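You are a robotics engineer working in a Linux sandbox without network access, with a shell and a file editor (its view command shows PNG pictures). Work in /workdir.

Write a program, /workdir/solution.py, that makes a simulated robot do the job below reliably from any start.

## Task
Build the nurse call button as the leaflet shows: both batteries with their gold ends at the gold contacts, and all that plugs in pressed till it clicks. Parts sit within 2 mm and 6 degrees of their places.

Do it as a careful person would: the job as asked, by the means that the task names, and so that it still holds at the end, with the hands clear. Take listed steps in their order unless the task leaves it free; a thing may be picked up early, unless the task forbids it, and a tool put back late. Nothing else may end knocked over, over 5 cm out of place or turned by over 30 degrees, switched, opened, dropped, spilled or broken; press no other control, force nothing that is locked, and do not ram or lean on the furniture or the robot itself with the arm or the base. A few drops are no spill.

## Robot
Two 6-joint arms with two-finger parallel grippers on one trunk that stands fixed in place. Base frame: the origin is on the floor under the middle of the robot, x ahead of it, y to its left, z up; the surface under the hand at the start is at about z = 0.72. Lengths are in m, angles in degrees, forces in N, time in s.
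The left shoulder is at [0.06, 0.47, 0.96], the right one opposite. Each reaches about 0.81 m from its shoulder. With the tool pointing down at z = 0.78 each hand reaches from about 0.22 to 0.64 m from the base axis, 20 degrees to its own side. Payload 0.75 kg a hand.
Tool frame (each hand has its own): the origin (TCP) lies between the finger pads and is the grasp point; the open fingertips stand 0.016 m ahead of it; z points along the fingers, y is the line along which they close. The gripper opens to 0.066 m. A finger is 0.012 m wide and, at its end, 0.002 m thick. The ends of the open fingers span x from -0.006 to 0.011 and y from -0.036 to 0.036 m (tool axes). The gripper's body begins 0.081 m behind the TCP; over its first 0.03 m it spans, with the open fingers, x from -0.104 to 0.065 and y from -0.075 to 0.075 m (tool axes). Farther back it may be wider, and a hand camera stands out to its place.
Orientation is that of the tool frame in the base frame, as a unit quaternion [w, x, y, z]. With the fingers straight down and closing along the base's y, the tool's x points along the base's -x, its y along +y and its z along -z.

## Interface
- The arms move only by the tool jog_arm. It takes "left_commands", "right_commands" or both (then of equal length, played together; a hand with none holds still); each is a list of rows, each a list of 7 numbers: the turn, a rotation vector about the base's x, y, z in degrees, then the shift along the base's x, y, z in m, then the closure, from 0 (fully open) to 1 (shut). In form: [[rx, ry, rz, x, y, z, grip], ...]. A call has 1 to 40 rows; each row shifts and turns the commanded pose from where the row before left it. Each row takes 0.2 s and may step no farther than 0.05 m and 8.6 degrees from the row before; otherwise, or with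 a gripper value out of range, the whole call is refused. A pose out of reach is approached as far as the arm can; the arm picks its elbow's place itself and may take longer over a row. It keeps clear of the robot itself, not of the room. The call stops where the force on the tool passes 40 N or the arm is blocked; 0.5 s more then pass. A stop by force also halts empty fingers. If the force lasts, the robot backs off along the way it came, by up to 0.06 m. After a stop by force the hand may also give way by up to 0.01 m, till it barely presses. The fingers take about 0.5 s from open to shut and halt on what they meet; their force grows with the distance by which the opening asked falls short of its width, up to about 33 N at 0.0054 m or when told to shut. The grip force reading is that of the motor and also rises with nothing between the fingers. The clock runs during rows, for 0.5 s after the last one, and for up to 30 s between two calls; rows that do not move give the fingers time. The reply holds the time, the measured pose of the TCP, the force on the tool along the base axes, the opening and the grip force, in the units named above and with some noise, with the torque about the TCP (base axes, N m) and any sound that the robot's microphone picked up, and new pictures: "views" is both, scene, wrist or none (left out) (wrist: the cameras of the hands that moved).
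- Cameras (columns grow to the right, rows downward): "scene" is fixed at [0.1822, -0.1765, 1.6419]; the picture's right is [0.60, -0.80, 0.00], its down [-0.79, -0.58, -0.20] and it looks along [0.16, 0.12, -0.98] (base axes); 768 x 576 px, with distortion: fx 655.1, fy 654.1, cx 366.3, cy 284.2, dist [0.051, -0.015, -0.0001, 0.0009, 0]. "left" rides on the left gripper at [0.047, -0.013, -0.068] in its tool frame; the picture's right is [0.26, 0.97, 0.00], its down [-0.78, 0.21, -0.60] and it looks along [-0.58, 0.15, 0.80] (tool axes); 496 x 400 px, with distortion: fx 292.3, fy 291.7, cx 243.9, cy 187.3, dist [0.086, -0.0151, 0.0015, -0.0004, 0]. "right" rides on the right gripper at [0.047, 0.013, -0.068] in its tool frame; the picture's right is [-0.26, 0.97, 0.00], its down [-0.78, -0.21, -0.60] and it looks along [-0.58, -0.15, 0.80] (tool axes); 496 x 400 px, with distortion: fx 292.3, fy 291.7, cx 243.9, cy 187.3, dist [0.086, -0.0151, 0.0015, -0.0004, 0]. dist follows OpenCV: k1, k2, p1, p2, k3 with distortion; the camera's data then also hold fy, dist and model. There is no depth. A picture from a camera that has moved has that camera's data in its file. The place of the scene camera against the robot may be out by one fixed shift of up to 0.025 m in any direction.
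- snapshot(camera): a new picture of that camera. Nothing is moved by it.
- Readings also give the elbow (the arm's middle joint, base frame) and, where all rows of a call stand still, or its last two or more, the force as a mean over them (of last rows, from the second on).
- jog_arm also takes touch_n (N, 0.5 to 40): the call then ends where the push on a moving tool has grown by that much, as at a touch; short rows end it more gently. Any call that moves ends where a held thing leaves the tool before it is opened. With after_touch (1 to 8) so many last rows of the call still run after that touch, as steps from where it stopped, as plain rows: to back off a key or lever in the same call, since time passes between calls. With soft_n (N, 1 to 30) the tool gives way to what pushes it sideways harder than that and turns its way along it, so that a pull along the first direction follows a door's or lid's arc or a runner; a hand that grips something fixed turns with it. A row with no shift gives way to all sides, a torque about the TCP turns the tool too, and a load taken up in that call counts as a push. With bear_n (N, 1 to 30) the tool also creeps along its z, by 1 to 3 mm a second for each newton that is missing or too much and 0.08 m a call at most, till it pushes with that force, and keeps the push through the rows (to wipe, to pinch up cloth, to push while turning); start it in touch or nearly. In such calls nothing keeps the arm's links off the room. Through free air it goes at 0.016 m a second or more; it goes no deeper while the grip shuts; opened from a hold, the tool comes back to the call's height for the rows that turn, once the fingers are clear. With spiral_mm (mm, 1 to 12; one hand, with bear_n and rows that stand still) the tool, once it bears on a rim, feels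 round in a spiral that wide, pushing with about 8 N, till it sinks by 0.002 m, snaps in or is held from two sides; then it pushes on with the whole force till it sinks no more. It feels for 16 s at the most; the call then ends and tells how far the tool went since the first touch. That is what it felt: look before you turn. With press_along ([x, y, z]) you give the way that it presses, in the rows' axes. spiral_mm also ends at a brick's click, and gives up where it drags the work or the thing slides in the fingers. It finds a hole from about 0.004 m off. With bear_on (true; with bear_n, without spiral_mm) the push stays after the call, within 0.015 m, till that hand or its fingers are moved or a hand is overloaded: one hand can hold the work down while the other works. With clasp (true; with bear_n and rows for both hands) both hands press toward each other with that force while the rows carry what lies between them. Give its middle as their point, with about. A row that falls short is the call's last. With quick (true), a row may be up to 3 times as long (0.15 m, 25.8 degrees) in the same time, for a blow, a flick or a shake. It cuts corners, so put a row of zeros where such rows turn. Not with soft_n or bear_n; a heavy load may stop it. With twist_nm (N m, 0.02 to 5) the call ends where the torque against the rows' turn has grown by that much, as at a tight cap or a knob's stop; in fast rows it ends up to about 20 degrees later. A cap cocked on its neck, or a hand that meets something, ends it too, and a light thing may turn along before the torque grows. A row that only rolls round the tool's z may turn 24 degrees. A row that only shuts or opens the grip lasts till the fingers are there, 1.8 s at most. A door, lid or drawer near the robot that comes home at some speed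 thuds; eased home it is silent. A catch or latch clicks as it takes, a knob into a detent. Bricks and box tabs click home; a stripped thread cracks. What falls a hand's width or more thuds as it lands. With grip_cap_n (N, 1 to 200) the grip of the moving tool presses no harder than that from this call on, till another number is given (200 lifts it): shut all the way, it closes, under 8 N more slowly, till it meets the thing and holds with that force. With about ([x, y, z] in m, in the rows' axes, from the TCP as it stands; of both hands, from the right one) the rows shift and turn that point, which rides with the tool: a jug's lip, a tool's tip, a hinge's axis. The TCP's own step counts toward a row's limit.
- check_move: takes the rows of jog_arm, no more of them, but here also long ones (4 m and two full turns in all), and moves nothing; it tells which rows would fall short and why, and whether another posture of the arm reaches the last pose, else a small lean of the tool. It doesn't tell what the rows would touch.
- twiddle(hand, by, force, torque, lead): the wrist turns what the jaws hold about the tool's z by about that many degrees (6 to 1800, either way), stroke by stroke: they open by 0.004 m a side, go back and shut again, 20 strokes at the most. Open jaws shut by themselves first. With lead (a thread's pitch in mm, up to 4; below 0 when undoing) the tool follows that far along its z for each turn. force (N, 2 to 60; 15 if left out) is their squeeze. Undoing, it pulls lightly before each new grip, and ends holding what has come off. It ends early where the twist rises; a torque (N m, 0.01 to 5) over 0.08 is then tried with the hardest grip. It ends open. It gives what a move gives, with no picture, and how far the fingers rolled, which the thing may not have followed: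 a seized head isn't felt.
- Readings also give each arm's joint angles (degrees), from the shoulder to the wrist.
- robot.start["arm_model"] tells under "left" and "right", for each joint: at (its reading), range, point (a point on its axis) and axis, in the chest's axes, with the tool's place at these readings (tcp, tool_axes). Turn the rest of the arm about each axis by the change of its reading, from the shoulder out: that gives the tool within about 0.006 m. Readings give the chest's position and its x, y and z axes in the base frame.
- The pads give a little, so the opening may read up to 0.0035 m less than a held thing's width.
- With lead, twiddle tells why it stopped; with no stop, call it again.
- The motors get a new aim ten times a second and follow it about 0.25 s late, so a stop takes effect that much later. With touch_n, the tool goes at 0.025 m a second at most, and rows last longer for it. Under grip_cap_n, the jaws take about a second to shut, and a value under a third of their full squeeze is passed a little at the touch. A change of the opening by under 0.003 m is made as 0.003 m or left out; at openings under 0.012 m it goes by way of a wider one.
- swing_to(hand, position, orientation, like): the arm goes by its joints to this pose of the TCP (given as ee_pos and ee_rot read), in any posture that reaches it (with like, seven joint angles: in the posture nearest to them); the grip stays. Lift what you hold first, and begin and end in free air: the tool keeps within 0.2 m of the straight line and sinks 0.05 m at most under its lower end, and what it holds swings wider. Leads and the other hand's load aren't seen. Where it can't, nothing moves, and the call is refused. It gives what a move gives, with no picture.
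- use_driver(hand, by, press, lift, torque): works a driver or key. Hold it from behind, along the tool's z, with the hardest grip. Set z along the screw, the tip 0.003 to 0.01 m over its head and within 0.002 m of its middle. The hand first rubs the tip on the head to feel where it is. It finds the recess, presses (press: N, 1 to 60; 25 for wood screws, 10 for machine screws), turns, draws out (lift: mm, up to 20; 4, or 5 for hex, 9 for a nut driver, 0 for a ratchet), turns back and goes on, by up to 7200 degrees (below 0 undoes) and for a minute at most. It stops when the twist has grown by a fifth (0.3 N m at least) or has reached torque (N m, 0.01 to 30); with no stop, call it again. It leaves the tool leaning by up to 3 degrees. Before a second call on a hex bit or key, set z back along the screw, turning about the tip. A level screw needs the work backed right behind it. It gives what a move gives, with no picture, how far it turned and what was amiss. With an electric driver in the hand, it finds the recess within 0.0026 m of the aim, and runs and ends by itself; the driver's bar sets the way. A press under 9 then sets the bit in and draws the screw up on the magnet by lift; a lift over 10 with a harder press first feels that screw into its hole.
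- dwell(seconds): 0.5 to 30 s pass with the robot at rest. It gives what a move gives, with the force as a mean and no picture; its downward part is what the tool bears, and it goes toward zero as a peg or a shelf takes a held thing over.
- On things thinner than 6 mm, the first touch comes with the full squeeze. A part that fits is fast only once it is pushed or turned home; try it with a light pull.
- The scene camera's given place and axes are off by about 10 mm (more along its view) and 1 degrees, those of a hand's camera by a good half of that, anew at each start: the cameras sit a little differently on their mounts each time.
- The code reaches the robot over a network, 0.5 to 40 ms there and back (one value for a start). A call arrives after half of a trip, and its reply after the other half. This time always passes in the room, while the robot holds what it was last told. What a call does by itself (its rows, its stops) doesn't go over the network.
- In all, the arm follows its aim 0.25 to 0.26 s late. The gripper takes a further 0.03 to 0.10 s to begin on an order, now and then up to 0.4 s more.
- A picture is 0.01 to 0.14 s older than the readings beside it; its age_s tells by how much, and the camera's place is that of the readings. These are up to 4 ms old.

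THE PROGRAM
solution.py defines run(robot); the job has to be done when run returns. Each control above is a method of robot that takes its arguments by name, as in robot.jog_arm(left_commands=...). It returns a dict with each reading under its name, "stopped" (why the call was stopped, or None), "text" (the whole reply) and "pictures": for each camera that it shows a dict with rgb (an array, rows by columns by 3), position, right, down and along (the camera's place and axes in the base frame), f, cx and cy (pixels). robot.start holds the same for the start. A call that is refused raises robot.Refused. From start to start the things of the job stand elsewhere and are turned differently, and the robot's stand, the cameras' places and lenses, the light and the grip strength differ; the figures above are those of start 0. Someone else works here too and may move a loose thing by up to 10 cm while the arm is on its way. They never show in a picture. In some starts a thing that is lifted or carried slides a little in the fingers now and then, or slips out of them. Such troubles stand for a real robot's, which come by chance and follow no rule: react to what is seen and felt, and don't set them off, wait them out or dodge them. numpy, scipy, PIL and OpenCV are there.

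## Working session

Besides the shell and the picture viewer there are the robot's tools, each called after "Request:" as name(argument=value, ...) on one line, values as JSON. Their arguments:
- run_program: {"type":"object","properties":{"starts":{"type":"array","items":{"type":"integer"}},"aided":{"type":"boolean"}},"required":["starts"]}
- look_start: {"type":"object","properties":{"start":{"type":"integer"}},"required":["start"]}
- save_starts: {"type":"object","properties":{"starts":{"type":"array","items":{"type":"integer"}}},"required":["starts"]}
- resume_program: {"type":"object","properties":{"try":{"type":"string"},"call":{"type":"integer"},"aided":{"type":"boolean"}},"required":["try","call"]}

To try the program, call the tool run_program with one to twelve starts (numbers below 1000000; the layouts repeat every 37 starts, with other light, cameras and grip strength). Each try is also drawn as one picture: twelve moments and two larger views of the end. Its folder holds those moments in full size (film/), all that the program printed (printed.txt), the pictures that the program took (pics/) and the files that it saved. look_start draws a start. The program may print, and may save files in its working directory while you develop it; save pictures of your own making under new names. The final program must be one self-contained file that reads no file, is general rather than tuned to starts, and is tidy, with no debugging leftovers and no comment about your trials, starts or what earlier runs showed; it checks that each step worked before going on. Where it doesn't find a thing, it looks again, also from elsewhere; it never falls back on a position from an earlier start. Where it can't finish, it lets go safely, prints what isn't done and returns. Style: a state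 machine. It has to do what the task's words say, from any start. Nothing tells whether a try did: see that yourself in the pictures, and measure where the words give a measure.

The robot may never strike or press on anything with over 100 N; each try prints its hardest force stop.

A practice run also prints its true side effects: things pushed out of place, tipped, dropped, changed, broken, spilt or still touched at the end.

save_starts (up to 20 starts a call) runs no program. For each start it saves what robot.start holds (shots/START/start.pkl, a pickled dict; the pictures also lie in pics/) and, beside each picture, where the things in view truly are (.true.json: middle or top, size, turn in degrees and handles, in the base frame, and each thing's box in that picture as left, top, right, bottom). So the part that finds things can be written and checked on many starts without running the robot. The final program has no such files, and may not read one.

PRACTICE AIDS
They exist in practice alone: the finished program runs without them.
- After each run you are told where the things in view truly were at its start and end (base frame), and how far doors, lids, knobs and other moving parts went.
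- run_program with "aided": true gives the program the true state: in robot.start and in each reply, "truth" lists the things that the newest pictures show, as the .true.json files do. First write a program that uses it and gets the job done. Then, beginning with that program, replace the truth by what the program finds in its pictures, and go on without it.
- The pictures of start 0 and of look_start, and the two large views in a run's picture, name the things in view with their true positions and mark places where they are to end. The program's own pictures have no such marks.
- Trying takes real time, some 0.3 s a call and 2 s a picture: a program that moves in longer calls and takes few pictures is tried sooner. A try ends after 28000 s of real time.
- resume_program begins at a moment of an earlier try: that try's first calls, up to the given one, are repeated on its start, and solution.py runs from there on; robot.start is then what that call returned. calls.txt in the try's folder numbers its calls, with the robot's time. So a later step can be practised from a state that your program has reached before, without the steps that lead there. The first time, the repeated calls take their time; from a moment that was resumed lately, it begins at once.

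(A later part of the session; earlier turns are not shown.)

```bash
cd /workdir && grep -n -E "^ *[0-9]+ (==|-|PRINT)|id[0-9]+ lamp" runs/045_start138/log.txt | cut -c1-170 | sed -n 1,400p | awk '{ $1=""; print }' | cut -c1-150 | head -260
```

```text
 0 - get_ready work board left #0 cpu 0
 0 - find_board work board left #0 cpu 1
 0 - survey work board left #1 cpu 2
 13 id11 lamp [2] merit 0.54 odd 0.00 sure 1 U[-107.9 -74.4 6.9] tilt 0 yaw 91 | err [222.1 98.6 8.9] tilt 86 yaw -73 0.8s
 13 id12 lamp [2] merit 0.72 odd 0.25 sure 0 U[-256.8 -60.1 9.2] tilt 38 yaw -117 | err [ 73.2 112.9 11.2] tilt 86 yaw -73 0.9s
 13 id13 lamp [2] merit 0.84 odd 0.00 sure 1 U[-335.6 -177.1 -2.2] tilt 0 yaw 91 | err [-5.6 -4.1 -0.2] tilt 86 yaw -73 0.9s
 26 id24 lamp [3] merit -0.09 odd 0.25 sure 0 U[ -42.7 -121.9 8.9] tilt 25 yaw 149 | err [287.3 51.1 10.9] tilt 86 yaw -73 1.0s
 26 id25 lamp [3] merit 0.29 odd 0.25 sure 0 U[ -71.9 -103.5 8.8] tilt 12 yaw 94 | err [258.1 69.5 10.8] tilt 86 yaw -73 1.0s
 26 id26 lamp [3] merit 0.25 odd 0.15 sure 1 U[ -54.3 -152.9 6.3] tilt 90 yaw 154 | err [275.7 20.1 8.3] tilt 86 yaw -73 1.0s
 41 id36 lamp [4] merit 0.25 odd 0.30 sure 0 U[ -27.1 -114.7 9.5] tilt 65 yaw -24 | err [302.9 58.3 11.5] tilt 86 yaw -73 1.0s
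 41 id37 lamp [4] merit 0.08 odd 0.30 sure 0 U[ -48.8 -118.3 7.9] tilt 62 yaw -27 | err [281.2 54.7 9.9] tilt 86 yaw -73 1.0s
 41 id38 lamp [4] merit 0.22 odd 0.30 sure 0 U[ -43.2 -107.2 8.7] tilt 65 yaw -24 | err [286.8 65.8 10.7] tilt 86 yaw -73 1.8s
 66 id49 lamp [5] merit -0.07 odd 0.30 sure 0 U[ 179.7 -183.4 12.2] tilt 111 yaw 180 | err [509.7 -10.4 14.2] tilt 86 yaw -73 1.0s
 66 id50 lamp [5] merit 0.19 odd 0.15 sure 0 U[ 150.3 -184.1 15.9] tilt 90 yaw -105 | err [480.3 -11.1 17.9] tilt 86 yaw -73 0.9s
 66 id51 lamp [5] none 0.0s
 80 id61 lamp [6] merit 0.55 odd 0.15 sure 0 U[ 83.1 -190.6 8.1] tilt 86 yaw -1 | err [413.1 -17.6 10.1] tilt 86 yaw -73 1.0s
 80 id62 lamp [6] merit 0.29 odd 0.00 sure 1 U[ 27.9 -144. 6.8] tilt 0 yaw 90 | err [357.9 29. 8.8] tilt 86 yaw -73 0.9s
 80 id63 lamp [6] merit 0.51 odd 0.15 sure 0 U[ 80.8 -190.5 8.1] tilt 86 yaw -2 | err [410.8 -17.5 10.1] tilt 86 yaw -73 2.0s
 102 id74 lamp [7] merit 0.30 odd 0.30 sure 0 U[-90.3 -83.5 8.8] tilt 63 yaw -27 | err [239.7 89.5 10.8] tilt 86 yaw -73 1.0s
 102 id75 lamp [7] merit 0.30 odd 0.30 sure 0 U[-82.8 -86.5 10. ] tilt 63 yaw -28 | err [247.2 86.5 12. ] tilt 86 yaw -73 1.0s
 102 id76 lamp [7] merit 0.32 odd 0.30 sure 0 U[-99.3 -79.5 8. ] tilt 63 yaw -28 | err [230.7 93.5 10. ] tilt 86 yaw -73 1.9s
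 102 == next_part work board right #19 cpu 85
 102 - search cover right #19 cpu 85
 102 - examine cover right #19 cpu 85
 136 id89 lamp [8] none 0.0s
 136 id90 lamp [8] none 0.0s
 136 id91 lamp [8] none 0.0s
 136 - decide cover left #26 cpu 90 U[ -48.8 -131.2 13.4] tilt 1 yaw 154 | err [ 0.2 -0.2 0.4] tilt 0 yaw 154 [139.9 -4.7 0.8 153.6]
 136 == next_part cover left #26 cpu 90
 136 - search buzzer left #26 cpu 90
 144 id104 lamp [11] merit -0.17 odd 0.00 sure 0 U[15. 12.4 23.2] tilt 0 yaw 90 | err [345. 185.4 25.2] tilt 86 yaw -73 1.0s
 144 id105 lamp [11] merit 0.29 odd 0.00 sure 0 U[-100.3 -73.3 33.8] tilt 1 yaw 90 | err [229.7 99.7 35.8] tilt 86 yaw -73 1.7s
 144 id106 lamp [11] merit 0.12 odd 0.30 sure 0 U[-20.7 17.5 13.1] tilt 115 yaw -3 | err [309.3 190.5 15.1] tilt 86 yaw -73 0.9s
 169 id115 lamp [12] merit -0.04 odd 0.15 sure 0 U[177.4 -26.8 17.5] tilt 82 yaw -45 | err [507.4 146.2 19.5] tilt 86 yaw -73 1.0s
 182 id119 lamp [13] merit 0.05 odd 0.30 sure 0 U[-261.9 -56.1 6.8] tilt 119 yaw 73 | err [ 68.1 116.9 8.8] tilt 86 yaw -73 0.8s
 182 id120 lamp [13] merit -0.27 odd 0.00 sure 0 U[-237.8 65.9 7. ] tilt 0 yaw 90 | err [ 92.2 238.9 9. ] tilt 86 yaw -73 0.8s
 182 id121 lamp [13] merit -1.03 odd 0.30 sure 0 U[-282.8 71.4 9. ] tilt 118 yaw -165 | err [ 47.2 244.4 11. ] tilt 86 yaw -73 0.9s
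 182 == next_part buzzer left #34 cpu 113
 182 - search lamp left #34 cpu 113
 182 - examine lamp left #34 cpu 113
 191 id122 lamp [14] merit 1.28 odd 0.15 sure 1 U[-331.1 -173. -2.8] tilt 90 yaw 103 | err [-1.1 0. -0.8] tilt 86 yaw -73 1.8s
 202 id123 lamp [14, 15, 16] merit 0.86 odd 0.15 sure 1 U[-330.4 -173.3 -1.9] tilt 90 yaw 103 | err [-0.4 -0.3 0.1] tilt 86 yaw -73 6.0s
 202 - decide lamp left #40 cpu 133 U[-330.4 -173.4 -2. ] tilt 90 yaw 103 | err [-0.4 -0.4 0. ] tilt 86 yaw -73 [240.3 -10.9 88.9 -3.7]
 202 == next_part lamp left #40 cpu 133
 202 - examine circuit board left #40 cpu 133
 237 id147 lamp [17] none 0.0s
 237 id148 lamp [17] none 0.0s
 237 id149 lamp [17] merit -0.45 odd 0.25 sure 0 U[ -80.4 -185.9 5.9] tilt 48 yaw 4 | err [249.6 -12.9 7.9] tilt 86 yaw -73 0.9s
 237 - decide circuit board left #46 cpu 140 U[-185.5 35.2 12.5] tilt 1 yaw -0 | err [-0.5 0.2 0.5] tilt 0 yaw 0 [160.4 -1.5 1. -0.1]
 237 - plan circuit board left #46 cpu 140
 237 - pick circuit board left #46 cpu 141
 257 - deliver circuit board left #56 cpu 142 U[-190.2 34.5 38.4] tilt 1 yaw -0 | err [-2.2 -0.5 0.4] tilt 1 yaw 2 [-0.6 0. 0.9] [ 0. -0.2 0. ]
 257 - approach circuit board left #57 cpu 142 [0.8 0.2 1.7] [ 0.8 0.2 -2.4]
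 262 - insert circuit board left #61 cpu 143 [0.7 0.2 1.8] [ 1.2 0.8 -2.2]
 278 - withdraw circuit board left #76 cpu 143 [ 1.8 0.2 -0.5] [ 1. 2.1 -1.8]
 280 - deliver circuit board left #78 cpu 143 U[-30.5 -1.9 24.3] tilt 2 yaw -2 | err [-0.5 0.1 1.3] tilt 4 yaw -2 [ 1.7 0.2 -0.4] [ 0.6 3.2 -1. ]
 280 - approach circuit board left #79 cpu 144 [1.5 0.3 0.3] [ 0.5 4.2 -0.8]
 284 - insert circuit board left #83 cpu 144 [1.2 0.4 1.4] [ 0.4 5.4 -0.7]
 298 - check circuit board left #94 cpu 144
 299 - decide circuit board left #96 cpu 145 U[-29.6 -0.6 13.7] tilt 1 yaw 0 | err [ 0.4 -0.6 -0.3] tilt 0 yaw 0 [ 0.8 -0.3 0.7 0. ]
 299 == next_part circuit board left #96 cpu 145
 299 - examine buzzer left #96 cpu 145
 315 id152 lamp [32] merit 0.19 odd 0.30 sure 0 U[-334.6 -174. -2.2] tilt 112 yaw -164 | err [-4.6 -2. -0.2] tilt 86 yaw -73 0.8s
 315 id154 lamp [32] merit 0.10 odd 0.30 sure 0 U[-334.5 -173.9 -2.1] tilt 112 yaw -164 | err [-4.5 -1.9 -0.1] tilt 86 yaw -73 0.8s
 315 id155 lamp [32] merit -0.47 odd 0.15 sure 0 U[-256.9 -185.8 7.8] tilt 89 yaw 91 | err [ 73.1 -13.8 9.8] tilt 86 yaw -73 0.9s
 315 id156 lamp [32] merit -0.48 odd 0.25 sure 0 U[-230.9 -201. -15.8] tilt 42 yaw -144 | err [ 99.1 -29. -13.8] tilt 86 yaw -73 0.8s
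 315 - decide buzzer left #102 cpu 157 U[-185.5 -97.7 7.6] tilt 1 yaw 90 | err [1.5 0.3 1.6] tilt 0 yaw 115 [174.4 -10.1 0.5 -0. ]
 315 - plan buzzer left #102 cpu 157
 315 - pick buzzer left #102 cpu 157
 341 - deliver buzzer left #113 cpu 157 U[-183.8 -102.3 37. ] tilt 0 yaw 60 | err [ 3.2 -2.3 2. ] tilt 0 yaw 115 [-0.2 0. -1.4] [-0. 0.5 0. ]
 341 - approach buzzer left #114 cpu 157 [-0.5 -0. -1.1] [0.4 1.1 0.2]
 349 - insert buzzer left #118 cpu 158 [-0.6 -0. -1.1] [0.9 1. 0.2]
 369 - check buzzer left #132 cpu 158
 371 - decide buzzer left #134 cpu 158 U[-40.6 -0.5 18.1] tilt 4 yaw -0 | err [ 0.4 -0.5 0.1] tilt 3 yaw -97 [ 0.5 0.4 2.9 -0.1]
 371 == next_part buzzer left #134 cpu 158
 371 - search radio left #134 cpu 158
 371 - examine radio left #134 cpu 158
 387 id167 lamp [41] merit 0.29 odd 0.15 sure 0 U[ 100.5 -191.4 15.2] tilt 96 yaw 1 | err [430.5 -19.4 17.2] tilt 86 yaw -73 1.0s
 387 id168 lamp [41] merit 0.27 odd 0.15 sure 0 U[ 66.9 -190.5 -1.5] tilt 95 yaw -180 | err [396.9 -18.5 0.5] tilt 86 yaw -73 1.0s
 387 id169 lamp [41] none 0.0s
 387 PRINT Setback: the radio is not where it was.
 387 - recover radio left #140 cpu 168
 397 == next_part radio left #141 cpu 168
 397 - inspect circuit board left #141 cpu 168
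 400 - decide circuit board left #143 cpu 169 U[-29.3 -0.5 13.8] tilt 1 yaw -0 | err [ 0.7 -0.5 -0.2] tilt 0 yaw 0 [ 0.5 -0.2 0.8 -0. ]
 400 == next_part circuit board left #143 cpu 169
 400 - search lamp left #143 cpu 169
 403 id175 lamp [45] merit 0.19 odd 0.15 sure 0 U[ -42.7 -179.7 6.8] tilt 90 yaw 92 | err [287.3 -7.7 8.8] tilt 86 yaw -73 1.1s
 403 id176 lamp [45] merit -0.25 odd 0.25 sure 0 U[ 20.1 -124.5 35.5] tilt 25 yaw 120 | err [350.1 47.5 37.5] tilt 86 yaw -73 1.0s
 403 id177 lamp [45] merit 0.10 odd 0.30 sure 0 U[ -49.9 -179.5 6.1] tilt 125 yaw 175 | err [280.1 -7.5 8.1] tilt 86 yaw -73 1.8s
 418 id184 lamp [46] merit 0.67 odd 0.25 sure 0 U[-253.5 -60.7 7.9] tilt 59 yaw -119 | err [ 76.5 111.3 9.9] tilt 86 yaw -73 1.1s
 418 id185 lamp [46] merit 0.19 odd 0.15 sure 0 U[ 69.2 -161.2 6.2] tilt 90 yaw 180 | err [399.2 10.8 8.2] tilt 86 yaw -73 1.0s
 418 id186 lamp [46] none 0.0s
 436 id196 lamp [47] merit -0.03 odd 0.30 sure 0 U[-330.9 -174.5 -0.6] tilt 70 yaw -76 | err [-0.9 -2.5 1.4] tilt 86 yaw -73 1.1s
 436 id197 lamp [47] merit -0.03 odd 0.15 sure 0 U[-119.3 -167.1 6.4] tilt 90 yaw 45 | err [210.7 4.9 8.4] tilt 86 yaw -73 1.9s
 436 id198 lamp [47] merit 0.09 odd 0.15 sure 1 U[-177.5 -116.6 6.5] tilt 90 yaw 150 | err [152.5 55.4 8.5] tilt 86 yaw -73 0.9s
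 436 - examine lamp right #150 cpu 201
 462 id205 lamp [48] merit 0.68 odd 0.30 sure 0 U[-258.8 -58.7 6.7] tilt 101 yaw 70 | err [ 71.2 113.3 8.7] tilt 86 yaw -73 1.6s
 477 id206 lamp [48, 49, 50] merit 0.72 odd 0.30 sure 0 U[-255.2 -60.3 9.7] tilt 64 yaw 59 | err [ 74.8 111.7 11.7] tilt 86 yaw -73 7.2s
 477 id212 lamp [48] merit -0.24 odd 0.30 sure 0 U[-293.7 -62.1 11.7] tilt 79 yaw -90 | err [ 36.3 109.9 13.7] tilt 86 yaw -73 0.9s
 477 id213 lamp [48] merit -0.21 odd 0.00 sure 0 U[-294.1 -0.6 4.8] tilt 4 yaw 92 | err [ 35.9 171.4 6.8] tilt 86 yaw -73 1.0s
 477 PRINT Setback: the lamp is not where it was.
 477 - recover lamp left #157 cpu 217
 492 == next_part lamp left #158 cpu 217
 492 - search lamp left #158 cpu 217
 498 id219 lamp [51] merit 0.15 odd 0.00 sure 0 U[71.7 4.7 11.5] tilt 2 yaw 90 | err [401.7 176.7 13.5] tilt 86 yaw -73 1.0s
 510 id227 lamp [52] merit -0.26 odd 0.00 sure 0 U[-239.2 90.3 9. ] tilt 8 yaw 90 | err [ 90.8 262.3 11. ] tilt 86 yaw -73 0.9s
 510 id228 lamp [52] merit -0.43 odd 0.25 sure 0 U[-290.4 -28.5 15.5] tilt 27 yaw 83 | err [ 39.6 143.5 17.5] tilt 86 yaw -73 0.9s
 510 id229 lamp [52] merit -0.20 odd 0.00 sure 0 U[-295.3 -81.5 7.1] tilt 0 yaw 90 | err [34.7 90.5 9.1] tilt 86 yaw -73 1.1s
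 533 id241 lamp [53] merit -0.03 odd 0.30 sure 0 U[ 30.1 -181. 32. ] tilt 145 yaw 152 | err [360.1 -9. 34. ] tilt 86 yaw -73 1.8s
 533 id242 lamp [53] merit 0.04 odd 0.30 sure 0 U[ 300. -141.2 3.1] tilt 106 yaw 92 | err [630. 30.8 5.1] tilt 86 yaw -73 0.9s
 533 id243 lamp [53] merit -0.10 odd 0.30 sure 0 U[ 55.6 -161.5 31.8] tilt 152 yaw 60 | err [385.6 10.5 33.8] tilt 86 yaw -73 1.6s
 533 PRINT Setback: the lamp is nowhere to be seen.
 533 - recover lamp right #165 cpu 254
 533 == next_part lamp right #165 cpu 254
 533 - search lamp right #165 cpu 254
 549 id254 lamp [54] merit 0.34 odd 0.15 sure 0 U[88. 12.5 18.1] tilt 95 yaw 89 | err [418. 184.5 20.1] tilt 86 yaw -73 1.0s
 549 id255 lamp [54] merit -0.39 odd 0.15 sure 0 U[298.5 38. -1.4] tilt 89 yaw -92 | err [628.5 210. 0.6] tilt 86 yaw -73 1.0s
 549 id256 lamp [54] merit 0.06 odd 0.15 sure 0 U[72.1 22.5 4.4] tilt 86 yaw -84 | err [402.1 194.5 6.4] tilt 86 yaw -73 1.8s
 570 id265 lamp [55] merit 0.52 odd 0.15 sure 0 U[ 37. -140.1 7.8] tilt 89 yaw -24 | err [367. 31.9 9.8] tilt 86 yaw -73 1.1s
 570 id266 lamp [55] merit 0.35 odd 0.30 sure 0 U[ -11.6 -112.3 6.4] tilt 120 yaw -31 | err [318.4 59.7 8.4] tilt 86 yaw -73 1.4s
 570 id267 lamp [55] merit 0.37 odd 0.30 sure 0 U[ -22.3 -107.3 6.7] tilt 120 yaw -31 | err [307.7 64.7 8.7] tilt 86 yaw -73 1.4s
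 586 id275 lamp [56] merit 1.27 odd 0.15 sure 1 U[-329.7 -172.7 -2.5] tilt 90 yaw 102 | err [ 0.3 -0.7 -0.5] tilt 86 yaw -73 1.0s
 586 == next_part lamp left #172 cpu 283
 586 - search switch left #172 cpu 283
 586 - examine switch left #172 cpu 283
 597 id284 lamp [57] merit 0.60 odd 0.00 sure 1 U[-99.5 -69.1 6.9] tilt 0 yaw 90 | err [230.5 102.9 8.9] tilt 86 yaw -73 1.1s
 597 id285 lamp [57] merit 0.11 odd 0.00 sure 1 U[-262.5 -56.1 7. ] tilt 0 yaw 90 | err [ 67.5 115.9 9. ] tilt 86 yaw -73 0.8s
 597 - decide switch left #174 cpu 288 U[-173. -97.7 6.8] tilt 1 yaw 82 | err [ 1. -0.7 -0.2] tilt 0 yaw -8 [187.8 -12.2 0.5 -7.9]
 597 == next_part switch left #174 cpu 288
 597 - examine lamp left #174 cpu 288
 608 id286 lamp [58] merit 0.03 odd 0.30 sure 0 U[-324.1 -172.4 -14.2] tilt 57 yaw -145 | err [ 5.9 -0.4 -12.2] tilt 86 yaw -73 1.4s
 608 id287 lamp [58] merit -0.12 odd 0.25 sure 0 U[-327.9 -171.5 -7.5] tilt 22 yaw -61 | err [ 2.1 0.5 -5.5] tilt 86 yaw -73 1.6s
 608 id288 lamp [58] merit 0.30 odd 0.00 sure 1 U[-52.5 -53.3 6.9] tilt 0 yaw 90 | err [277.5 118.7 8.9] tilt 86 yaw -73 1.3s
 608 id289 lamp [58] merit 0.10 odd 0.30 sure 0 U[-304.6 -137.6 1.9] tilt 129 yaw -101 | err [25.4 34.4 3.9] tilt 86 yaw -73 1.6s
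 608 PRINT Setback: the lamp is not where it was.
 608 - recover lamp left #176 cpu 299
 621 == next_part lamp left #177 cpu 299
 621 - search lamp left #177 cpu 299
 625 id297 lamp [59] merit 0.14 odd 0.15 sure 1 U[-331.4 -184.9 -2.6] tilt 90 yaw 170 | err [ -1.4 -12.9 -0.6] tilt 86 yaw -73 1.1s
 625 id298 lamp [59] merit 0.35 odd 0.25 sure 0 U[-330.4 -71.9 26.3] tilt 40 yaw -87 | err [ -0.4 100.1 28.3] tilt 86 yaw -73 1.0s
 625 id299 lamp [59] merit 0.16 odd 0.15 sure 1 U[-331.3 -184.8 -2.6] tilt 90 yaw 170 | err [ -1.3 -12.8 -0.6] tilt 86 yaw -73 1.9s
 637 id302 lamp [60] merit 0.05 odd 0.30 sure 0 U[47.5 20.5 15.4] tilt 99 yaw -2 | err [377.5 192.5 17.4] tilt 86 yaw -73 1.0s
 637 id303 lamp [60] merit -0.11 odd 0.30 sure 0 U[-1.2 20.8 13.5] tilt 98 yaw 1 | err [328.8 192.8 15.5] tilt 86 yaw -73 1.0s
 637 id304 lamp [60] merit -0.07 odd 0.30 sure 0 U[ -38.4 -106.9 8.7] tilt 69 yaw 83 | err [291.6 65.1 10.7] tilt 86 yaw -73 0.9s
 649 id312 lamp [61] none 0.0s
 649 id313 lamp [61] merit -0.11 odd 0.25 sure 0 U[ 55.9 -14.7 10. ] tilt 64 yaw 54 | err [385.9 157.3 12. ] tilt 86 yaw -73 1.1s
 649 id314 lamp [61] merit 0.40 odd 0.30 sure 0 U[50.8 25.5 15.5] tilt 140 yaw 86 | err [380.8 197.5 17.5] tilt 86 yaw -73 1.0s
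 649 - examine lamp left #183 cpu 324
 660 id323 lamp [62] merit 0.43 odd 0.25 sure 0 U[-109.1 -74.2 7.8] tilt 47 yaw -117 | err [220.9 97.8 9.8] tilt 86 yaw -73 2.5s
 677 id324 lamp [62, 63, 64] merit 0.57 odd 0.15 sure 0 U[-98.7 -80.5 12.5] tilt 96 yaw -26 | err [231.3 91.5 14.5] tilt 86 yaw -73 8.1s
 677 id325 lamp [62] merit 0.46 odd 0.00 sure 0 U[ -0.1 -129.8 32.2] tilt 5 yaw 90 | err [329.9 42.2 34.2] tilt 86 yaw -73 1.3s
 677 id326 lamp [62] merit -0.16 odd 0.30 sure 0 U[ -63.4 -132.6 59.1] tilt 78 yaw -17 | err [266.6 39.4 61.1] tilt 86 yaw -73 1.0s
 677 id327 lamp [62] merit 0.63 odd 0.00 sure 1 U[ 26.1 -140.9 6.6] tilt 0 yaw 90 | err [356.1 31.1 8.6] tilt 86 yaw -73 2.0s
 677 PRINT Setback: the lamp is not where it was.
 677 - recover lamp left #189 cpu 341
 693 == next_part lamp left #190 cpu 341
 693 - search lamp left #190 cpu 341
 696 id337 lamp [65] merit 0.53 odd 0.15 sure 0 U[ 26.8 -145.2 34.9] tilt 86 yaw -116 | err [356.8 26.8 36.9] tilt 86 yaw -73 0.9s
 696 id338 lamp [65] merit 0.31 odd 0.30 sure 0 U[ 22.5 -137.8 8.8] tilt 103 yaw -27 | err [352.5 34.2 10.8] tilt 86 yaw -73 1.0s
 696 id339 lamp [65] merit 0.39 odd 0.15 sure 0 U[ 13.5 -188.8 7.1] tilt 90 yaw -120 | err [343.5 -16.8 9.1] tilt 86 yaw -73 1.1s
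 721 id348 lamp [67] merit 0.30 odd 0.15 sure 0 U[ 52.6 -14.5 0.6] tilt 88 yaw 3 | err [382.6 157.5 2.6] tilt 86 yaw -73 0.9s
 721 id349 lamp [67] merit 0.27 odd 0.30 sure 0 U[ 69.5 -10.7 27.7] tilt 127 yaw -150 | err [399.5 161.3 29.7] tilt 86 yaw -73 2.5s
 721 id350 lamp [67] merit -0.26 odd 0.15 sure 1 U[-140.7 -240.8 -2.8] tilt 90 yaw 180 | err [189.3 -68.8 -0.8] tilt 86 yaw -73 2.5s
 721 - examine lamp right #197 cpu 364
 745 id354 lamp [68] merit 0.57 odd 0.00 sure 0 U[ 29.4 -152.5 33.4] tilt 4 yaw 90 | err [359.4 19.5 35.4] tilt 86 yaw -73 2.0s
 757 id355 lamp [68, 69, 70] merit 0.30 odd 0.00 sure 0 U[ 34.5 -145.4 23.1] tilt 6 yaw 91 | err [364.5 26.6 25.1] tilt 86 yaw -73 3.5s
 757 id358 lamp [68] merit 0.65 odd 0.00 sure 1 U[ 37.9 -133.5 6.8] tilt 0 yaw 90 | err [367.9 38.5 8.8] tilt 86 yaw -73 1.1s
 757 id359 lamp [68] merit 0.16 odd 0.30 sure 0 U[-98.3 -64.9 8.6] tilt 64 yaw 150 | err [231.7 107.1 10.6] tilt 86 yaw -73 0.8s
 757 id360 lamp [68] merit 0.56 odd 0.30 sure 0 U[ 4.5 -119.5 8.9] tilt 129 yaw -29 | err [334.5 52.5 10.9] tilt 86 yaw -73 1.1s
 757 PRINT Setback: the lamp is not where it was.
 757 - recover lamp left #204 cpu 377
 757 == next_part lamp left #204 cpu 377
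 757 - search lamp left #204 cpu 377
 770 id369 lamp [71] merit -0.06 odd 0.30 sure 0 U[ -66. -172.6 8.1] tilt 135 yaw 180 | err [264. -0.6 10.1] tilt 86 yaw -73 0.9s
 770 id370 lamp [71] merit -0.84 odd 0.25 sure 0 U[-106. -184.1 8.2] tilt 44 yaw -121 | err [224. -12.1 10.2] tilt 86 yaw -73 1.0s
 770 id371 lamp [71] merit -0.68 odd 0.15 sure 0 U[-182. -196.4 5.9] tilt 89 yaw 92 | err [148. -24.4 7.9] tilt 86 yaw -73 1.0s
 780 id376 lamp [72] merit 0.47 odd 0.25 sure 0 U[53.7 4.4 21. ] tilt 37 yaw 118 | err [383.7 176.4 23. ] tilt 86 yaw -73 1.8s
 780 id377 lamp [72] merit 0.20 odd 0.15 sure 0 U[-60.9 23. 9.5] tilt 82 yaw -1 | err [269.1 195. 11.5] tilt 86 yaw -73 0.9s
 780 id378 lamp [72] merit 0.35 odd 0.15 sure 0 U[49.1 22.7 11.7] tilt 86 yaw -0 | err [379.1 194.7 13.7] tilt 86 yaw -73 0.9s
 803 - examine lamp right #211 cpu 400
 809 id388 lamp [74] merit 0.30 odd 0.15 sure 0 U[ 26.2 -143.8 33.1] tilt 94 yaw -26 | err [356.2 28.2 35.1] tilt 86 yaw -73 2.5s
 809 id390 lamp [74] merit 0.54 odd 0.15 sure 0 U[ 28.6 -190.2 8.7] tilt 82 yaw -0 | err [358.6 -18.2 10.7] tilt 86 yaw -73 1.5s
 809 id391 lamp [74] merit -0.08 odd 0.15 sure 0 U[ 17.9 -139.2 35.1] tilt 89 yaw 63 | err [347.9 32.8 37.1] tilt 86 yaw -73 1.3s
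 809 id392 lamp [74] merit 0.12 odd 0.00 sure 1 U[ -7.7 -189.5 -2.2] tilt 0 yaw 90 | err [322.3 -17.5 -0.2] tilt 86 yaw -73 1.3s
 809 PRINT Setback: the lamp is not where it was.
 809 - recover lamp right #213 cpu 416
 809 == next_part lamp right #213 cpu 416
 809 - search lamp right #213 cpu 416
 836 id397 lamp [75] merit -0.05 odd 0.15 sure 0 U[-293.5 -51.3 6.4] tilt 90 yaw 179 | err [ 36.5 120.7 8.4] tilt 86 yaw -73 0.8s
 836 id398 lamp [75] merit -0.00 odd 0.00 sure 0 U[-204.7 91.9 -2.2] tilt 0 yaw 90 | err [125.3 263.9 -0.2] tilt 86 yaw -73 0.8s
 836 id399 lamp [75] merit -0.09 odd 0.15 sure 0 U[-293. -46.6 7.2] tilt 90 yaw 180 | err [ 37. 125.4 9.2] tilt 86 yaw -73 2.6s
 851 id404 lamp [76] merit 0.30 odd 0.00 sure 1 U[275. 133. -2.5] tilt 0 yaw 90 | err [605. 305. -0.5] tilt 86 yaw -73 1.4s
 851 id405 lamp [76] merit 0.15 odd 0.15 sure 0 U[ 48.3 -24. 3.7] tilt 85 yaw 23 | err [378.3 148. 5.7] tilt 86 yaw -73 1.1s
 851 id406 lamp [76] merit 0.33 odd 0.30 sure 0 U[248.6 118.9 -3.1] tilt 117 yaw -151 | err [578.6 290.9 -1.1] tilt 86 yaw -73 2.1s
 863 id410 lamp [77] merit 0.37 odd 0.30 sure 0 U[-220.9 106.8 -2.4] tilt 115 yaw 147 | err [109.1 278.8 -0.4] tilt 86 yaw -73 1.5s
 863 id411 lamp [77] merit 0.25 odd 0.30 sure 0 U[46.1 25.5 14.4] tilt 69 yaw 2 | err [376.1 197.5 16.4] tilt 86 yaw -73 1.6s
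 863 - examine lamp left #220 cpu 445
 876 id414 lamp [78] merit 0.19 odd 0.30 sure 0 U[ 0.7 -123.9 8.2] tilt 109 yaw -27 | err [330.7 48.1 10.2] tilt 86 yaw -73 1.6s
 876 id415 lamp [78] merit 0.09 odd 0.00 sure 0 U[ 46.3 -10.2 10.7] tilt 1 yaw 90 | err [376.3 161.8 12.7] tilt 86 yaw -73 3.3s
 876 id416 lamp [78] merit -0.28 odd 0.25 sure 0 U[ 15.2 -12.2 20.7] tilt 41 yaw 156 | err [345.2 159.8 22.7] tilt 86 yaw -73 1.2s
 876 id417 lamp [78] merit -0.02 odd 0.15 sure 0 U[ 26.9 -28.2 11.4] tilt 91 yaw 7 | err [356.9 143.8 13.4] tilt 86 yaw -73 1.0s
 876 PRINT Setback: the lamp is not where it was.
 876 - recover lamp left #222 cpu 458
 890 == next_part lamp left #223 cpu 458
 890 - search lamp left #223 cpu 458
 898 id423 lamp [79] merit 0.36 odd 0.15 sure 0 U[ 28.3 -190.1 8.5] tilt 85 yaw -0 | err [358.3 -18.1 10.5] tilt 86 yaw -73 1.4s
 898 id424 lamp [79] merit 0.16 odd 0.15 sure 0 U[ -31.4 -190.3 7.9] tilt 85 yaw -2 | err [298.6 -18.3 9.9] tilt 86 yaw -73 1.3s
 898 id425 lamp [79] merit 0.26 odd 0.15 sure 0 U[-71.1 -96.1 37.5] tilt 97 yaw -31 | err [258.9 75.9 39.5] tilt 86 yaw -73 2.6s
 915 id431 lamp [80] merit -0.31 odd 0.15 sure 0 U[-63.2 12.8 20.2] tilt 90 yaw 90 | err [266.8 184.8 22.2] tilt 86 yaw -73 3.4s
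 915 id432 lamp [80] merit -0.12 odd 0.00 sure 0 U[ -25.1 -116.9 33.9] tilt 1 yaw 90 | err [304.9 55.1 35.9] tilt 86 yaw -73 1.6s
 915 id433 lamp [80] merit 0.07 odd 0.15 sure 0 U[28.3 17.9 11.1] tilt 90 yaw -90 | err [358.3 189.9 13.1] tilt 86 yaw -73 1.3s
 942 id440 lamp [81] merit 0.30 odd 0.30 sure 0 U[62.4 8.2 24.3] tilt 116 yaw -176 | err [392.4 180.2 26.3] tilt 86 yaw -73 1.4s
 942 id441 lamp [81] merit 0.02 odd 0.30 sure 0 U[ 55.9 -10.8 14.6] tilt 77 yaw 11 | err [385.9 161.2 16.6] tilt 86 yaw -73 1.3s
 942 - examine lamp right #230 cpu 499
 962 id444 lamp [82] merit 0.73 odd 0.25 sure 0 U[ 28.6 -192.2 -5.7] tilt 40 yaw 3 | err [358.6 -20.2 -3.7] tilt 86 yaw -73 1.5s
 973 id445 lamp [82, 83, 84] merit 0.32 odd 0.25 sure 0 U[ 24.5 -193.3 -13.6] tilt 44 yaw 25 | err [354.5 -21.3 -11.6] tilt 86 yaw -73 7.4s
 973 id446 lamp [82] merit 0.55 odd 0.15 sure 0 U[ 69.7 -191.3 18.6] tilt 90 yaw -0 | err [399.7 -19.3 20.6] tilt 86 yaw -73 1.4s
 973 id447 lamp [82] merit 0.69 odd 0.25 sure 0 U[ 28.5 -192.1 -6. ] tilt 40 yaw 2 | err [358.5 -20.1 -4. ] tilt 86 yaw -73 1.3s
 973 id448 lamp [82] merit -0.16 odd 0.15 sure 0 U[ 6. -177.9 33.3] tilt 90 yaw 150 | err [336. -5.9 35.3] tilt 86 yaw -73 2.4s
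 973 PRINT Setback: the lamp is not where it was.
 973 - recover lamp left #237 cpu 517
 990 == next_part lamp left #238 cpu 517
 990 - inspect circuit board left #238 cpu 517
 994 - decide circuit board left #240 cpu 518 U[-29.3 -0.3 14.2] tilt 0 yaw -0 | err [ 0.7 -0.3 0.2] tilt 0 yaw 0 [ 0.4 0.2 0.3 -0. ]
 994 == next_part circuit board left #240 cpu 518
 994 - search lamp left #240 cpu 518
 id456 lamp [86] merit 0.21 odd 0.30 sure 0 U[-112.4 -77.6 38.1] tilt 60 yaw -107 | err [217.6 94.4 40.1] tilt 86 yaw -73 1.3s
 id457 lamp [86] merit 0.01 odd 0.00 sure 0 U[-37.7 4.4 19.4] tilt 2 yaw 90 | err [292.3 176.4 21.4] tilt 86 yaw -73 1.4s
 id458 lamp [86] merit 0.38 odd 0.30 sure 0 U[45.3 -4.5 11.2] tilt 126 yaw 8 | err [375.3 167.5 13.2] tilt 86 yaw -73 1.6s
 id464 lamp [87] merit 0.19 odd 0.15 sure 1 U[-216.3 120.5 -2.8] tilt 90 yaw 118 | err [113.7 292.5 -0.8] tilt 86 yaw -73 2.4s
 id465 lamp [87] merit 0.24 odd 0.15 sure 0 U[-193.3 93.6 2.2] tilt 91 yaw 88 | err [136.7 265.6 4.2] tilt 86 yaw -73 1.1s
 id472 lamp [88] merit 0.55 odd 0.15 sure 1 U[-336.5 -172.8 -2.6] tilt 90 yaw 101 | err [-6.5 -0.8 -0.6] tilt 86 yaw -73 1.5s
 id473 lamp [88] merit 0.36 odd 0.00 sure 0 U[ 187.1 -192.6 8.2] tilt 5 yaw 89 | err [517.1 -20.6 10.2] tilt 86 yaw -73 1.5s
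 id474 lamp [88] merit 0.02 odd 0.15 sure 1 U[-156.1 -77.5 6.3] tilt 90 yaw 150 | err [173.9 94.5 8.3] tilt 86 yaw -73 1.3s
 - examine lamp right #247 cpu 562
 id481 lamp [89] merit 0.11 odd 0.25 sure 0 U[ 50.9 -194.4 10.1] tilt 41 yaw -67 | err [380.9 -22.4 12.1] tilt 86 yaw -73 3.1s
 id482 lamp [89] merit 0.16 odd 0.15 sure 0 U[ 53.3 -194.2 8.8] tilt 86 yaw 89 | err [383.3 -22.2 10.8] tilt 86 yaw -73 1.6s
 id483 lamp [89] merit 0.31 odd 0.15 sure 0 U[ 24.6 -137.1 6.6] tilt 93 yaw -20 | err [354.6 34.9 8.6] tilt 86 yaw -73 1.6s
 id484 lamp [89] merit 0.43 odd 0.30 sure 0 U[ 16.2 -131.7 7.3] tilt 112 yaw -25 | err [346.2 40.3 9.3] tilt 86 yaw -73 1.6s
 PRINT Setback: the lamp is not where it was.
 - recover lamp right #249 cpu 579
 == next_part lamp right #250 cpu 579
 - search lamp right #250 cpu 579
 id490 lamp [90] merit 0.51 odd 0.15 sure 1 U[-330.9 -174.6 -2.7] tilt 90 yaw 93 | err [-0.9 -2.6 -0.7] tilt 86 yaw -73 1.2s
 id492 lamp [91] merit 0.14 odd 0.30 sure 0 U[36.8 19.2 17.4] tilt 109 yaw -169 | err [366.8 191.2 19.4] tilt 86 yaw -73 1.2s
 id493 lamp [91] merit 0.13 odd 0.15 sure 0 U[34.8 -6.6 23.3] tilt 88 yaw 82 | err [364.8 165.4 25.3] tilt 86 yaw -73 1.1s
 id494 lamp [91] merit 0.27 odd 0.15 sure 0 U[56.3 9.7 -4.5] tilt 84 yaw 13 | err [386.3 181.7 -2.5] tilt 86 yaw -73 2.2s
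 id497 lamp [92] merit 0.42 odd 0.30 sure 0 U[ 44.6 -161.7 7.4] tilt 142 yaw -119 | err [374.6 10.3 9.4] tilt 86 yaw -73 1.5s
 id498 lamp [92] merit 0.19 odd 0.30 sure 0 U[ -58.9 -135.4 30.5] tilt 120 yaw -82 | err [271.1 36.6 32.5] tilt 86 yaw -73 2.9s
 id499 lamp [92] merit 0.54 odd 0.15 sure 1 U[ 48.5 -150.2 6.3] tilt 90 yaw -117 | err [378.5 21.8 8.3] tilt 86 yaw -73 2.8s
 - examine lamp left #257 cpu 607
 id506 lamp [93] merit 0.46 odd 0.15 sure 0 U[ 24.5 -155.4 6.6] tilt 86 yaw -115 | err [354.5 16.6 8.6] tilt 86 yaw -73 1.3s
 id507 lamp [93, 94, 95] merit 0.05 odd 0.00 sure 0 U[ 28.1 -155.2 23. ] tilt 6 yaw 92 | err [358.1 16.8 25. ] tilt 86 yaw -73 7.7s
 id508 lamp [93] merit 0.18 odd 0.00 sure 0 U[ 19.6 -172.7 8.8] tilt 4 yaw 89 | err [349.6 -0.7 10.8] tilt 86 yaw -73 1.1s
 id509 lamp [93] none 0.0s
 id510 lamp [93] merit 0.09 odd 0.15 sure 0 U[ 33. -181.7 16.4] tilt 82 yaw 96 | err [363. -9.7 18.4] tilt 86 yaw -73 1.3s
 PRINT Setback: the lamp is not where it was.
 - recover lamp left #263 cpu 624
 == next_part lamp left #264 cpu 624
```

```bash
cd /workdir && cat src/c_models.py && cat t58.py && cat har.py && cat t28.py
```

```text
# ---------------------------------------------------------------- the things of the job
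# The work board's frame lies on its top under the middle of the nest: x runs toward the battery end, y toward the
# leaflet, z up. Each part's frame lies under the middle of its foot. Sizes are in mm.

PLATE, BOARD_TOP, COVER_TOP = 5.0, 2.0, 27.0
TABLE_HEIGHT, MAT_THICKNESS = 0.72, 9.0
MAT = [box("purple", 0, -50, (-MAT_THICKNESS, 0), 580, 270),
       box("table", 0, 540, (-40, -MAT_THICKNESS), 2000, 1500, MUTE), box("grey", 0, 0, (-740, -729), 5000, 5000, MUTE),
       box("purple", 0, 0, (0, 3), 182, 70, MUTE),
       box("purple", -185, 35, (0, 8), 70, 26, MUTE),
       *[box("purple", 165, y, (0, 4), 10, 3, MUTE) for y in (-43, -27, 27, 43)]]
MAT_BERTH = [box("purple", 0, -50, (-MAT_THICKNESS, 0), 585, 275)]
LEAFLET = [Solid(BOX, "white", (0, 0, 124), (420, 3, 326), turn=rot_x(-36 * DEG))]
LEAFLET_PLACE = np.array([0, 187, 0]) * MM
# The room that the hands keep out of: the leaflet with a margin, its stand, and the wall behind.
KEEP_OUT = [Solid(BOX, "white", (0, 0, 124) + rot_x(-36 * DEG) @ (0, 88, 0), (432, 200, 350), turn=rot_x(-36 * DEG)),
            box("white", 0, 280, (-10, 800), 3000, 400)]


def back_solids():
    solids = [box("white", 0, 0, (PLATE - 0.6, PLATE - 0.3), 170, 58)]
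    for y in (-12, 12):
        solids += [disc("white", x, y, (PLATE, 10), 8, MUTE) for x in (-73, 15)]
        solids.append(box("white", -29, y, (PLATE, 10), 8, 8, MUTE))
    solids += [disc("white", x, 12, (PLATE, 16), 3.6, MUTE) for x in (-73, 15)]
    solids += [box("white", x, y, (PLATE, 11), 8, 3, MUTE) for x in (-78, 78) for y in (-24, 24)]
    for y in (-12.5, 12.5):
        solids.append(box("black", 53, y, (PLATE, 9.3), 39.7, 9.7))
        solids += [box("white", x, y, (9.3, 9.4), length, width) for x, length, width in
                   ((46.5, 6, 1.6), (59, 6, 1.6), (59, 1.6, 6))]
        solids += [box("black", x, y + side * 8.95, (PLATE, 16.3), 5.6, 2.8) for x in (38, 68) for side in (-1, 1)]
        solids.append(box("gold", 80.2, y, (PLATE, 20.1), 2.4, 10))
        solids.append(box("grey", 25.8, y, (PLATE, 20.1), 2.4, 10, MUTE))
    return solids


def board_solids():
    top = BOARD_TOP
    post, ink = (top, top + 6), (top, top + 0.01)
    return [box("green", 0, 0, (0, top), 100, 36),
            *[disc("hole", x, 12, (top, top + 0.05), 4.6) for x in (-44, 44)],
            disc("gold", -35, 0, post, 5, MUTE), disc("white", -35, 0, ink, 15, DRAWN),
            disc("gold", -11, 0, post, 7, MUTE), disc("white", -11, 0, ink, 18, DRAWN),
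            box("gold", 17, 0, post, 6, 6, MUTE), box("white", 17, 0, ink, 16, 16, DRAWN),
            box("gold", 40.5, -5, post, 4, 12, MUTE), box("white", 40.5, -5, ink, 14, 24, DRAWN)]


def rod(colour, x, diameter):
    return Solid(CYLINDER, colour, ((x[0] + x[1]) / 2, 0, 0), (diameter, diameter, x[1] - x[0]), turn=rot_y(90 * DEG))


BACK, BOARD = back_solids(), board_solids()
LAMP = [disc("white", 0, 0, (0, 10), 12.7), dome("cream", 10.2, 4, 8.3), disc("hole", 0, 0, (-0.05, 0), 6.5)]
LAMP_IN_HAND = [disc("white", 0, 0, (0, 10), 12.7, SHINY), dome("cream", 10.2, 4, 8.3, MUTE)]
BUZZER = [disc("glossy", 0, 0, (0, 11.7), 15.7), disc("grey", 0, 0, (11.7, 11.75), 2.8)]
SWITCH = [box("blue", 0, 0, (0, 11), 14, 14), disc("black", 0, 0, (11, 13.7), 6.3)]
RADIO = [box("grey", 0, 0, (0, 12), 12, 20, SHINY)]
BATTERY = [rod("blue", (-25, 10.1), 13.8), rod("gold", (10.1, 25), 13.8)]
COVER = [box("white", 0, 0, (0, COVER_TOP - 0.7), 170, 57.7),
         disc("hole", -12, 0, (COVER_TOP - 2.4, COVER_TOP), 24.5, HOLLOW),
         disc("hole", -64.4, 0, (COVER_TOP - 2.4, COVER_TOP), 12.1, HOLLOW)]
LENS = [disc("red", 0, 0, (0, 5.4), 12), disc("red", 0, 0, (5.4, 13.9), 17.75), dome("red", 13.9, 3.1, 17.65)]
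KEY = [disc("orange", 0, 0, (0, 6.8), 22.6), disc("orange", 0, 0, (6.8, 15.3), 35.55), dome("orange", 15.3, 1.7, 35.45)]


# ---------------------------------------------------------------- the hand, in its tool frame

WIDEST = 0.066
FINGERTIP = np.array([3.5, 0, 16]) * MM
FINGER_SECTIONS = np.array([  # z; x from, to; y from, to beyond half the opening
    (16, -1.5, 8.45, -0.08, 1.57), (-14, -12.2, 14.5, 2.9, 14.8), (-56, -28, 33, 6.5, 30)])
HAND_BODY = [box("black", -4, 0, (-108, -75), 52, 150, MUTE), box("black", -78, 0, (-135, -86), 50, 50, MUTE),
             box("black", 52, 0, (-92, -64), 28, 52, MUTE), box("black", 0, 0, (-250, -115), 75, 85, MUTE)]
HAND_BOUNDS = [box("black", 2.5, 0, (0, 16), 17, 72), box("black", -19.5, 0, (-111, -81), 169, 150)]

# The robot's own platform, in the base frame: the hands must keep ahead of it or above it.
PLATFORM_FRONT, PLATFORM_TOP = 0.178, 0.872
PLATFORM = [box("grey", -30, 0, (780, 855), 400, 1200, MUTE)]


def finger_solids(opening):
    solids = []
    for side in (-1, 1):
        for k, style in enumerate((PLAIN, MUTE)):
            corners = [(section[1 + i], side * (opening / MM / 2 + section[3 + j]), section[0])
                       for i in (0, 1) for j in (0, 1) for section in FINGER_SECTIONS[k:k + 2]]
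            solids.append(wedge("black", np.array(corners), style))
    return solids
from har import *
import sys
run=sys.argv[1]; name=sys.argv[2]; ims=[]; S,I=load(run)
for n in map(int,sys.argv[3:]):
    job,sc=scene_for(run,S[n]); v=view_for(run,job,n); p=[t for t in sc.things if t.name==name][0]
    c=true_place(S[n],sc,name)[0][0]; p.known=False
    ims.append(label(crop(v,c,0.03,200),f'v{n} %.0f'%(norm(c-v.camera[:3,3])/MM)))
    pt=Patch(sc,v,p,c); g=pt.gain[p.paints].max(0).reshape(65,65)
    ims.append(cv2.resize(np.dstack([(g.clip(-1,0)*-255),g.clip(0,1)*255,g.clip(0,1)*255]).astype(np.uint8),(200,200),interpolation=0))
    px=v.project(c); t=tints(v.rgb); u,w=np.clip(px.astype(int),20,(475,379)); P=S[n]['purple']
    gs=identify(sc,p,[v],c)
    print(n,'purple',P,'part',t[w-2:w+3,u-2:u+3].mean((0,1))-P,'around',np.median(t[w-20:w+21,u-20:u+21].reshape(-1,3)[:82],0)-P,'rgb',v.rgb[w,u],gs and '%.2f'%gs.merit)
sheet(ims,6)
from dev import *
from cal4 import shots2
class R: pass
_jobs={}
_runs={}
def load(run):
    if run not in _runs: _runs[run]=shots2(run)
    return _runs[run]
def scene_for(run,rec):
    """A Scene as it was at a record (IDS or SHOTS entry)."""
    r=R(); r.start=pickle.load(open('shots/0/start.pkl','rb')); job=Job(r); sc=job.scene
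    P=rec['poses']; sc.begin(P[0]); sc.leaflet.place=inv(P[0])@P[1]
    for i,T in P.items():
        if i>=2: sc.put(sc.things[i],T,spread(1,1))
    for i in rec['seated']: sc.things[i].seated=True
    return job,sc
def view_for(run,job,n,local=None):
    S,I=load(run); s=S[n]; sc=job.scene; v=View(picture(s['file'])); v.n=n
    arm=v.arm=job.rig.arms[s['side']=='right']; sc.belief.value[arm.mount]=inv(s['tool'])@s['camera']
    v.local=inv(s['poses'][0])@s['camera'] if local is None else local
    v.camera=sc.pose(sc.mat)@v.local; v.fingers=finger_solids(s['gap']); tool=v.camera@inv(sc.belief.value[arm.mount])
    v.hide([(v.fingers,tool)]); v.read_colours(sc.bodies(),s['purple']); v.hide([(v.fingers,tool),(LEAFLET,sc.pose(sc.leaflet))]); v.tool=tool
    return v
def true_place(rec,sc,name):
    b=rec['truth']['back'][0]; U=pose((*b['centre'][:2],.729),rot_z(b['yaw']*DEG))
    return [(apply(sc.pose(sc.back)@inv(U),t['centre']),t['tilt'],t['yaw']-b['yaw']) for t in rec['truth'].get(name,[])]
def crop(v,c,r,size=150,draw_=None):
    px=v.project(c); w=max(int(r*v.focal[0]/norm(c-v.camera[:3,3])),8); s=size/(2*w)
    M=np.array([[s,0,size/2-s*px[0]],[0,s,size/2-s*px[1]]]); im=cv2.warpAffine(v.rgb[...,::-1],M,(size,size),flags=cv2.INTER_CUBIC)
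    im=(255*(im/np.percentile(v.rgb,99.5)).clip(0,1)**.7).astype(np.uint8).copy()
    if draw_:
        e=Edges(v,[draw_[0]],draw_[1],3)
        if len(e.points):
            o,g=e.search(v,2)
            for p,ok in zip(e.pixels,(abs(o)<1.2)&(g>.15)): q=M@np.r_[p,1]; cv2.circle(im,(int(q[0]*16),int(q[1]*16)),12,(0,255,0) if ok else (0,0,255),-1,cv2.LINE_AA,4)
    return im
def label(im,*t):
    for k,x in enumerate(t): cv2.putText(im,x,(2,11+12*k),0,.38,(0,255,255),1,cv2.LINE_AA)
    return im
def sheet(ims,cols,f='v/a.png'):
    ims=list(ims); ims+= [0*ims[0]]*(-len(ims)%cols)
    if os.path.exists(f): os.remove(f)
    cv2.imwrite(f,np.vstack([np.hstack(ims[i:i+cols]) for i in range(0,len(ims),cols)]))
RUNS=sorted(r for r in os.listdir('runs') if r>='012')
from har import *
import multiprocessing as mp
# re-run identify on logged records: true ones (with errors) and false ones
NM=[t.name for t in job_things()]
def cases():
    out=[]; rng=np.random.default_rng(0)
    for run in [r for r in RUNS if r.startswith(('015','016')) and os.path.exists(f'runs/{r}/shots.pkl')]:
        S,I=load(run); per={}
        for k,r in enumerate(I):
            name=NM[r['part']]
            if r['merit'] is None or name not in r['truth'] or 'back' not in r['truth'] or 2 not in r['poses']: continue
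            b=r['truth']['back'][0]; U=pose((*b['centre'][:2],.729),rot_z(b['yaw']*DEG)); M=r['poses'][2]@inv(U)
            t=min(r['truth'][name],key=lambda t:norm(apply(M,t['centre'])-r['spot'])); c=apply(M,t['centre']); d=norm((c-r['spot'])[:2]); rad=job_things()[r['part']].radius if 0 else RAD[r['part']]
            far=norm(apply(inv(r['poses'][0]),c)-r['views'][0][1][:3,3])
            if d<.008+.4*rad:
                odd=t['tilt']>5 and name!='battery' or c[2]<r['poses'][0][2,3]+.003
                kind=('odd' if odd else 'flat')+('3' if len(r['views'])>1 else 'N' if far<.175+rad else 'F')
            elif d>.03+rad and r['merit']>.45: kind='false'
            else: continue
            per.setdefault((name,kind),[]).append((run,k,name,kind,c,t['tilt']))
        for (name,kind),L in per.items():
            n=5 if kind.startswith('odd') else 6 if kind=='false' else 1
            out+=[L[i] for i in sorted(rng.permutation(len(L))[:n])]
    return out
RAD=[t.radius for t in job_things()]
def work(c):
    run,k,name,kind,true,tl=c; r=load(run)[1][k]; job,sc=scene_for(run,r); p=sc.things[r['part']]
    V=[view_for(run,job,*v) for v in r['views']]; t=time.process_time(); g=identify(sc,p,V,r['spot']); t=time.process_time()-t
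    if g is None: return c,None,None,None,t,None
    e=(apply(g.pose,p.centre)-true)/MM; a=tilt(g.pose)/DEG
    da=0 if name=='battery' else abs(a-tl) if name!='radio' or len(V)>1 else min(abs(a%90-tl%90),90-abs(a%90-tl%90))
    return c,g.merit,e,da,t,g.pose
if __name__=='__main__':
    if not os.path.exists('t28c.pkl'): pickle.dump(cases(),open('t28c.pkl','wb'))
    C=pickle.load(open('t28c.pkl','rb')); C=[c for c in C if len(sys.argv)<3 or c[2] in sys.argv[2:]]
    with mp.Pool(2) as P: R_=P.map(work,C,8)
    pickle.dump(R_,open(f't28_{sys.argv[1]}.pkl','wb'))
    for name in dict.fromkeys(NM):
        line=[]
        for kind in ('flatF','flatN','flat3','oddF','oddN','odd3','false'):
            L=[r for r in R_ if r[0][2:4]==(name,kind)]
            if not L: continue
            m=np.array([-1 if r[1] is None else r[1] for r in L])
            if kind=='false': line.append('false n%d >.5:%d >.85:%d'%(len(L),(m>.5).sum(),(m>.85).sum())); continue
            ok=sum(r[1] is not None and norm(r[2][:2])<3.5 and abs(r[2][2])<4 and r[3]<12 for r in L)
            line.append('%s %d/%d m%.2f,%.2f'%(kind,ok,len(L),*np.percentile(m,(10,50))))
        if line: print(name[:7].ljust(7),' | '.join(line),'%.1fs'%np.mean([r[4] for r in R_ if r[0][2]==name]))
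```

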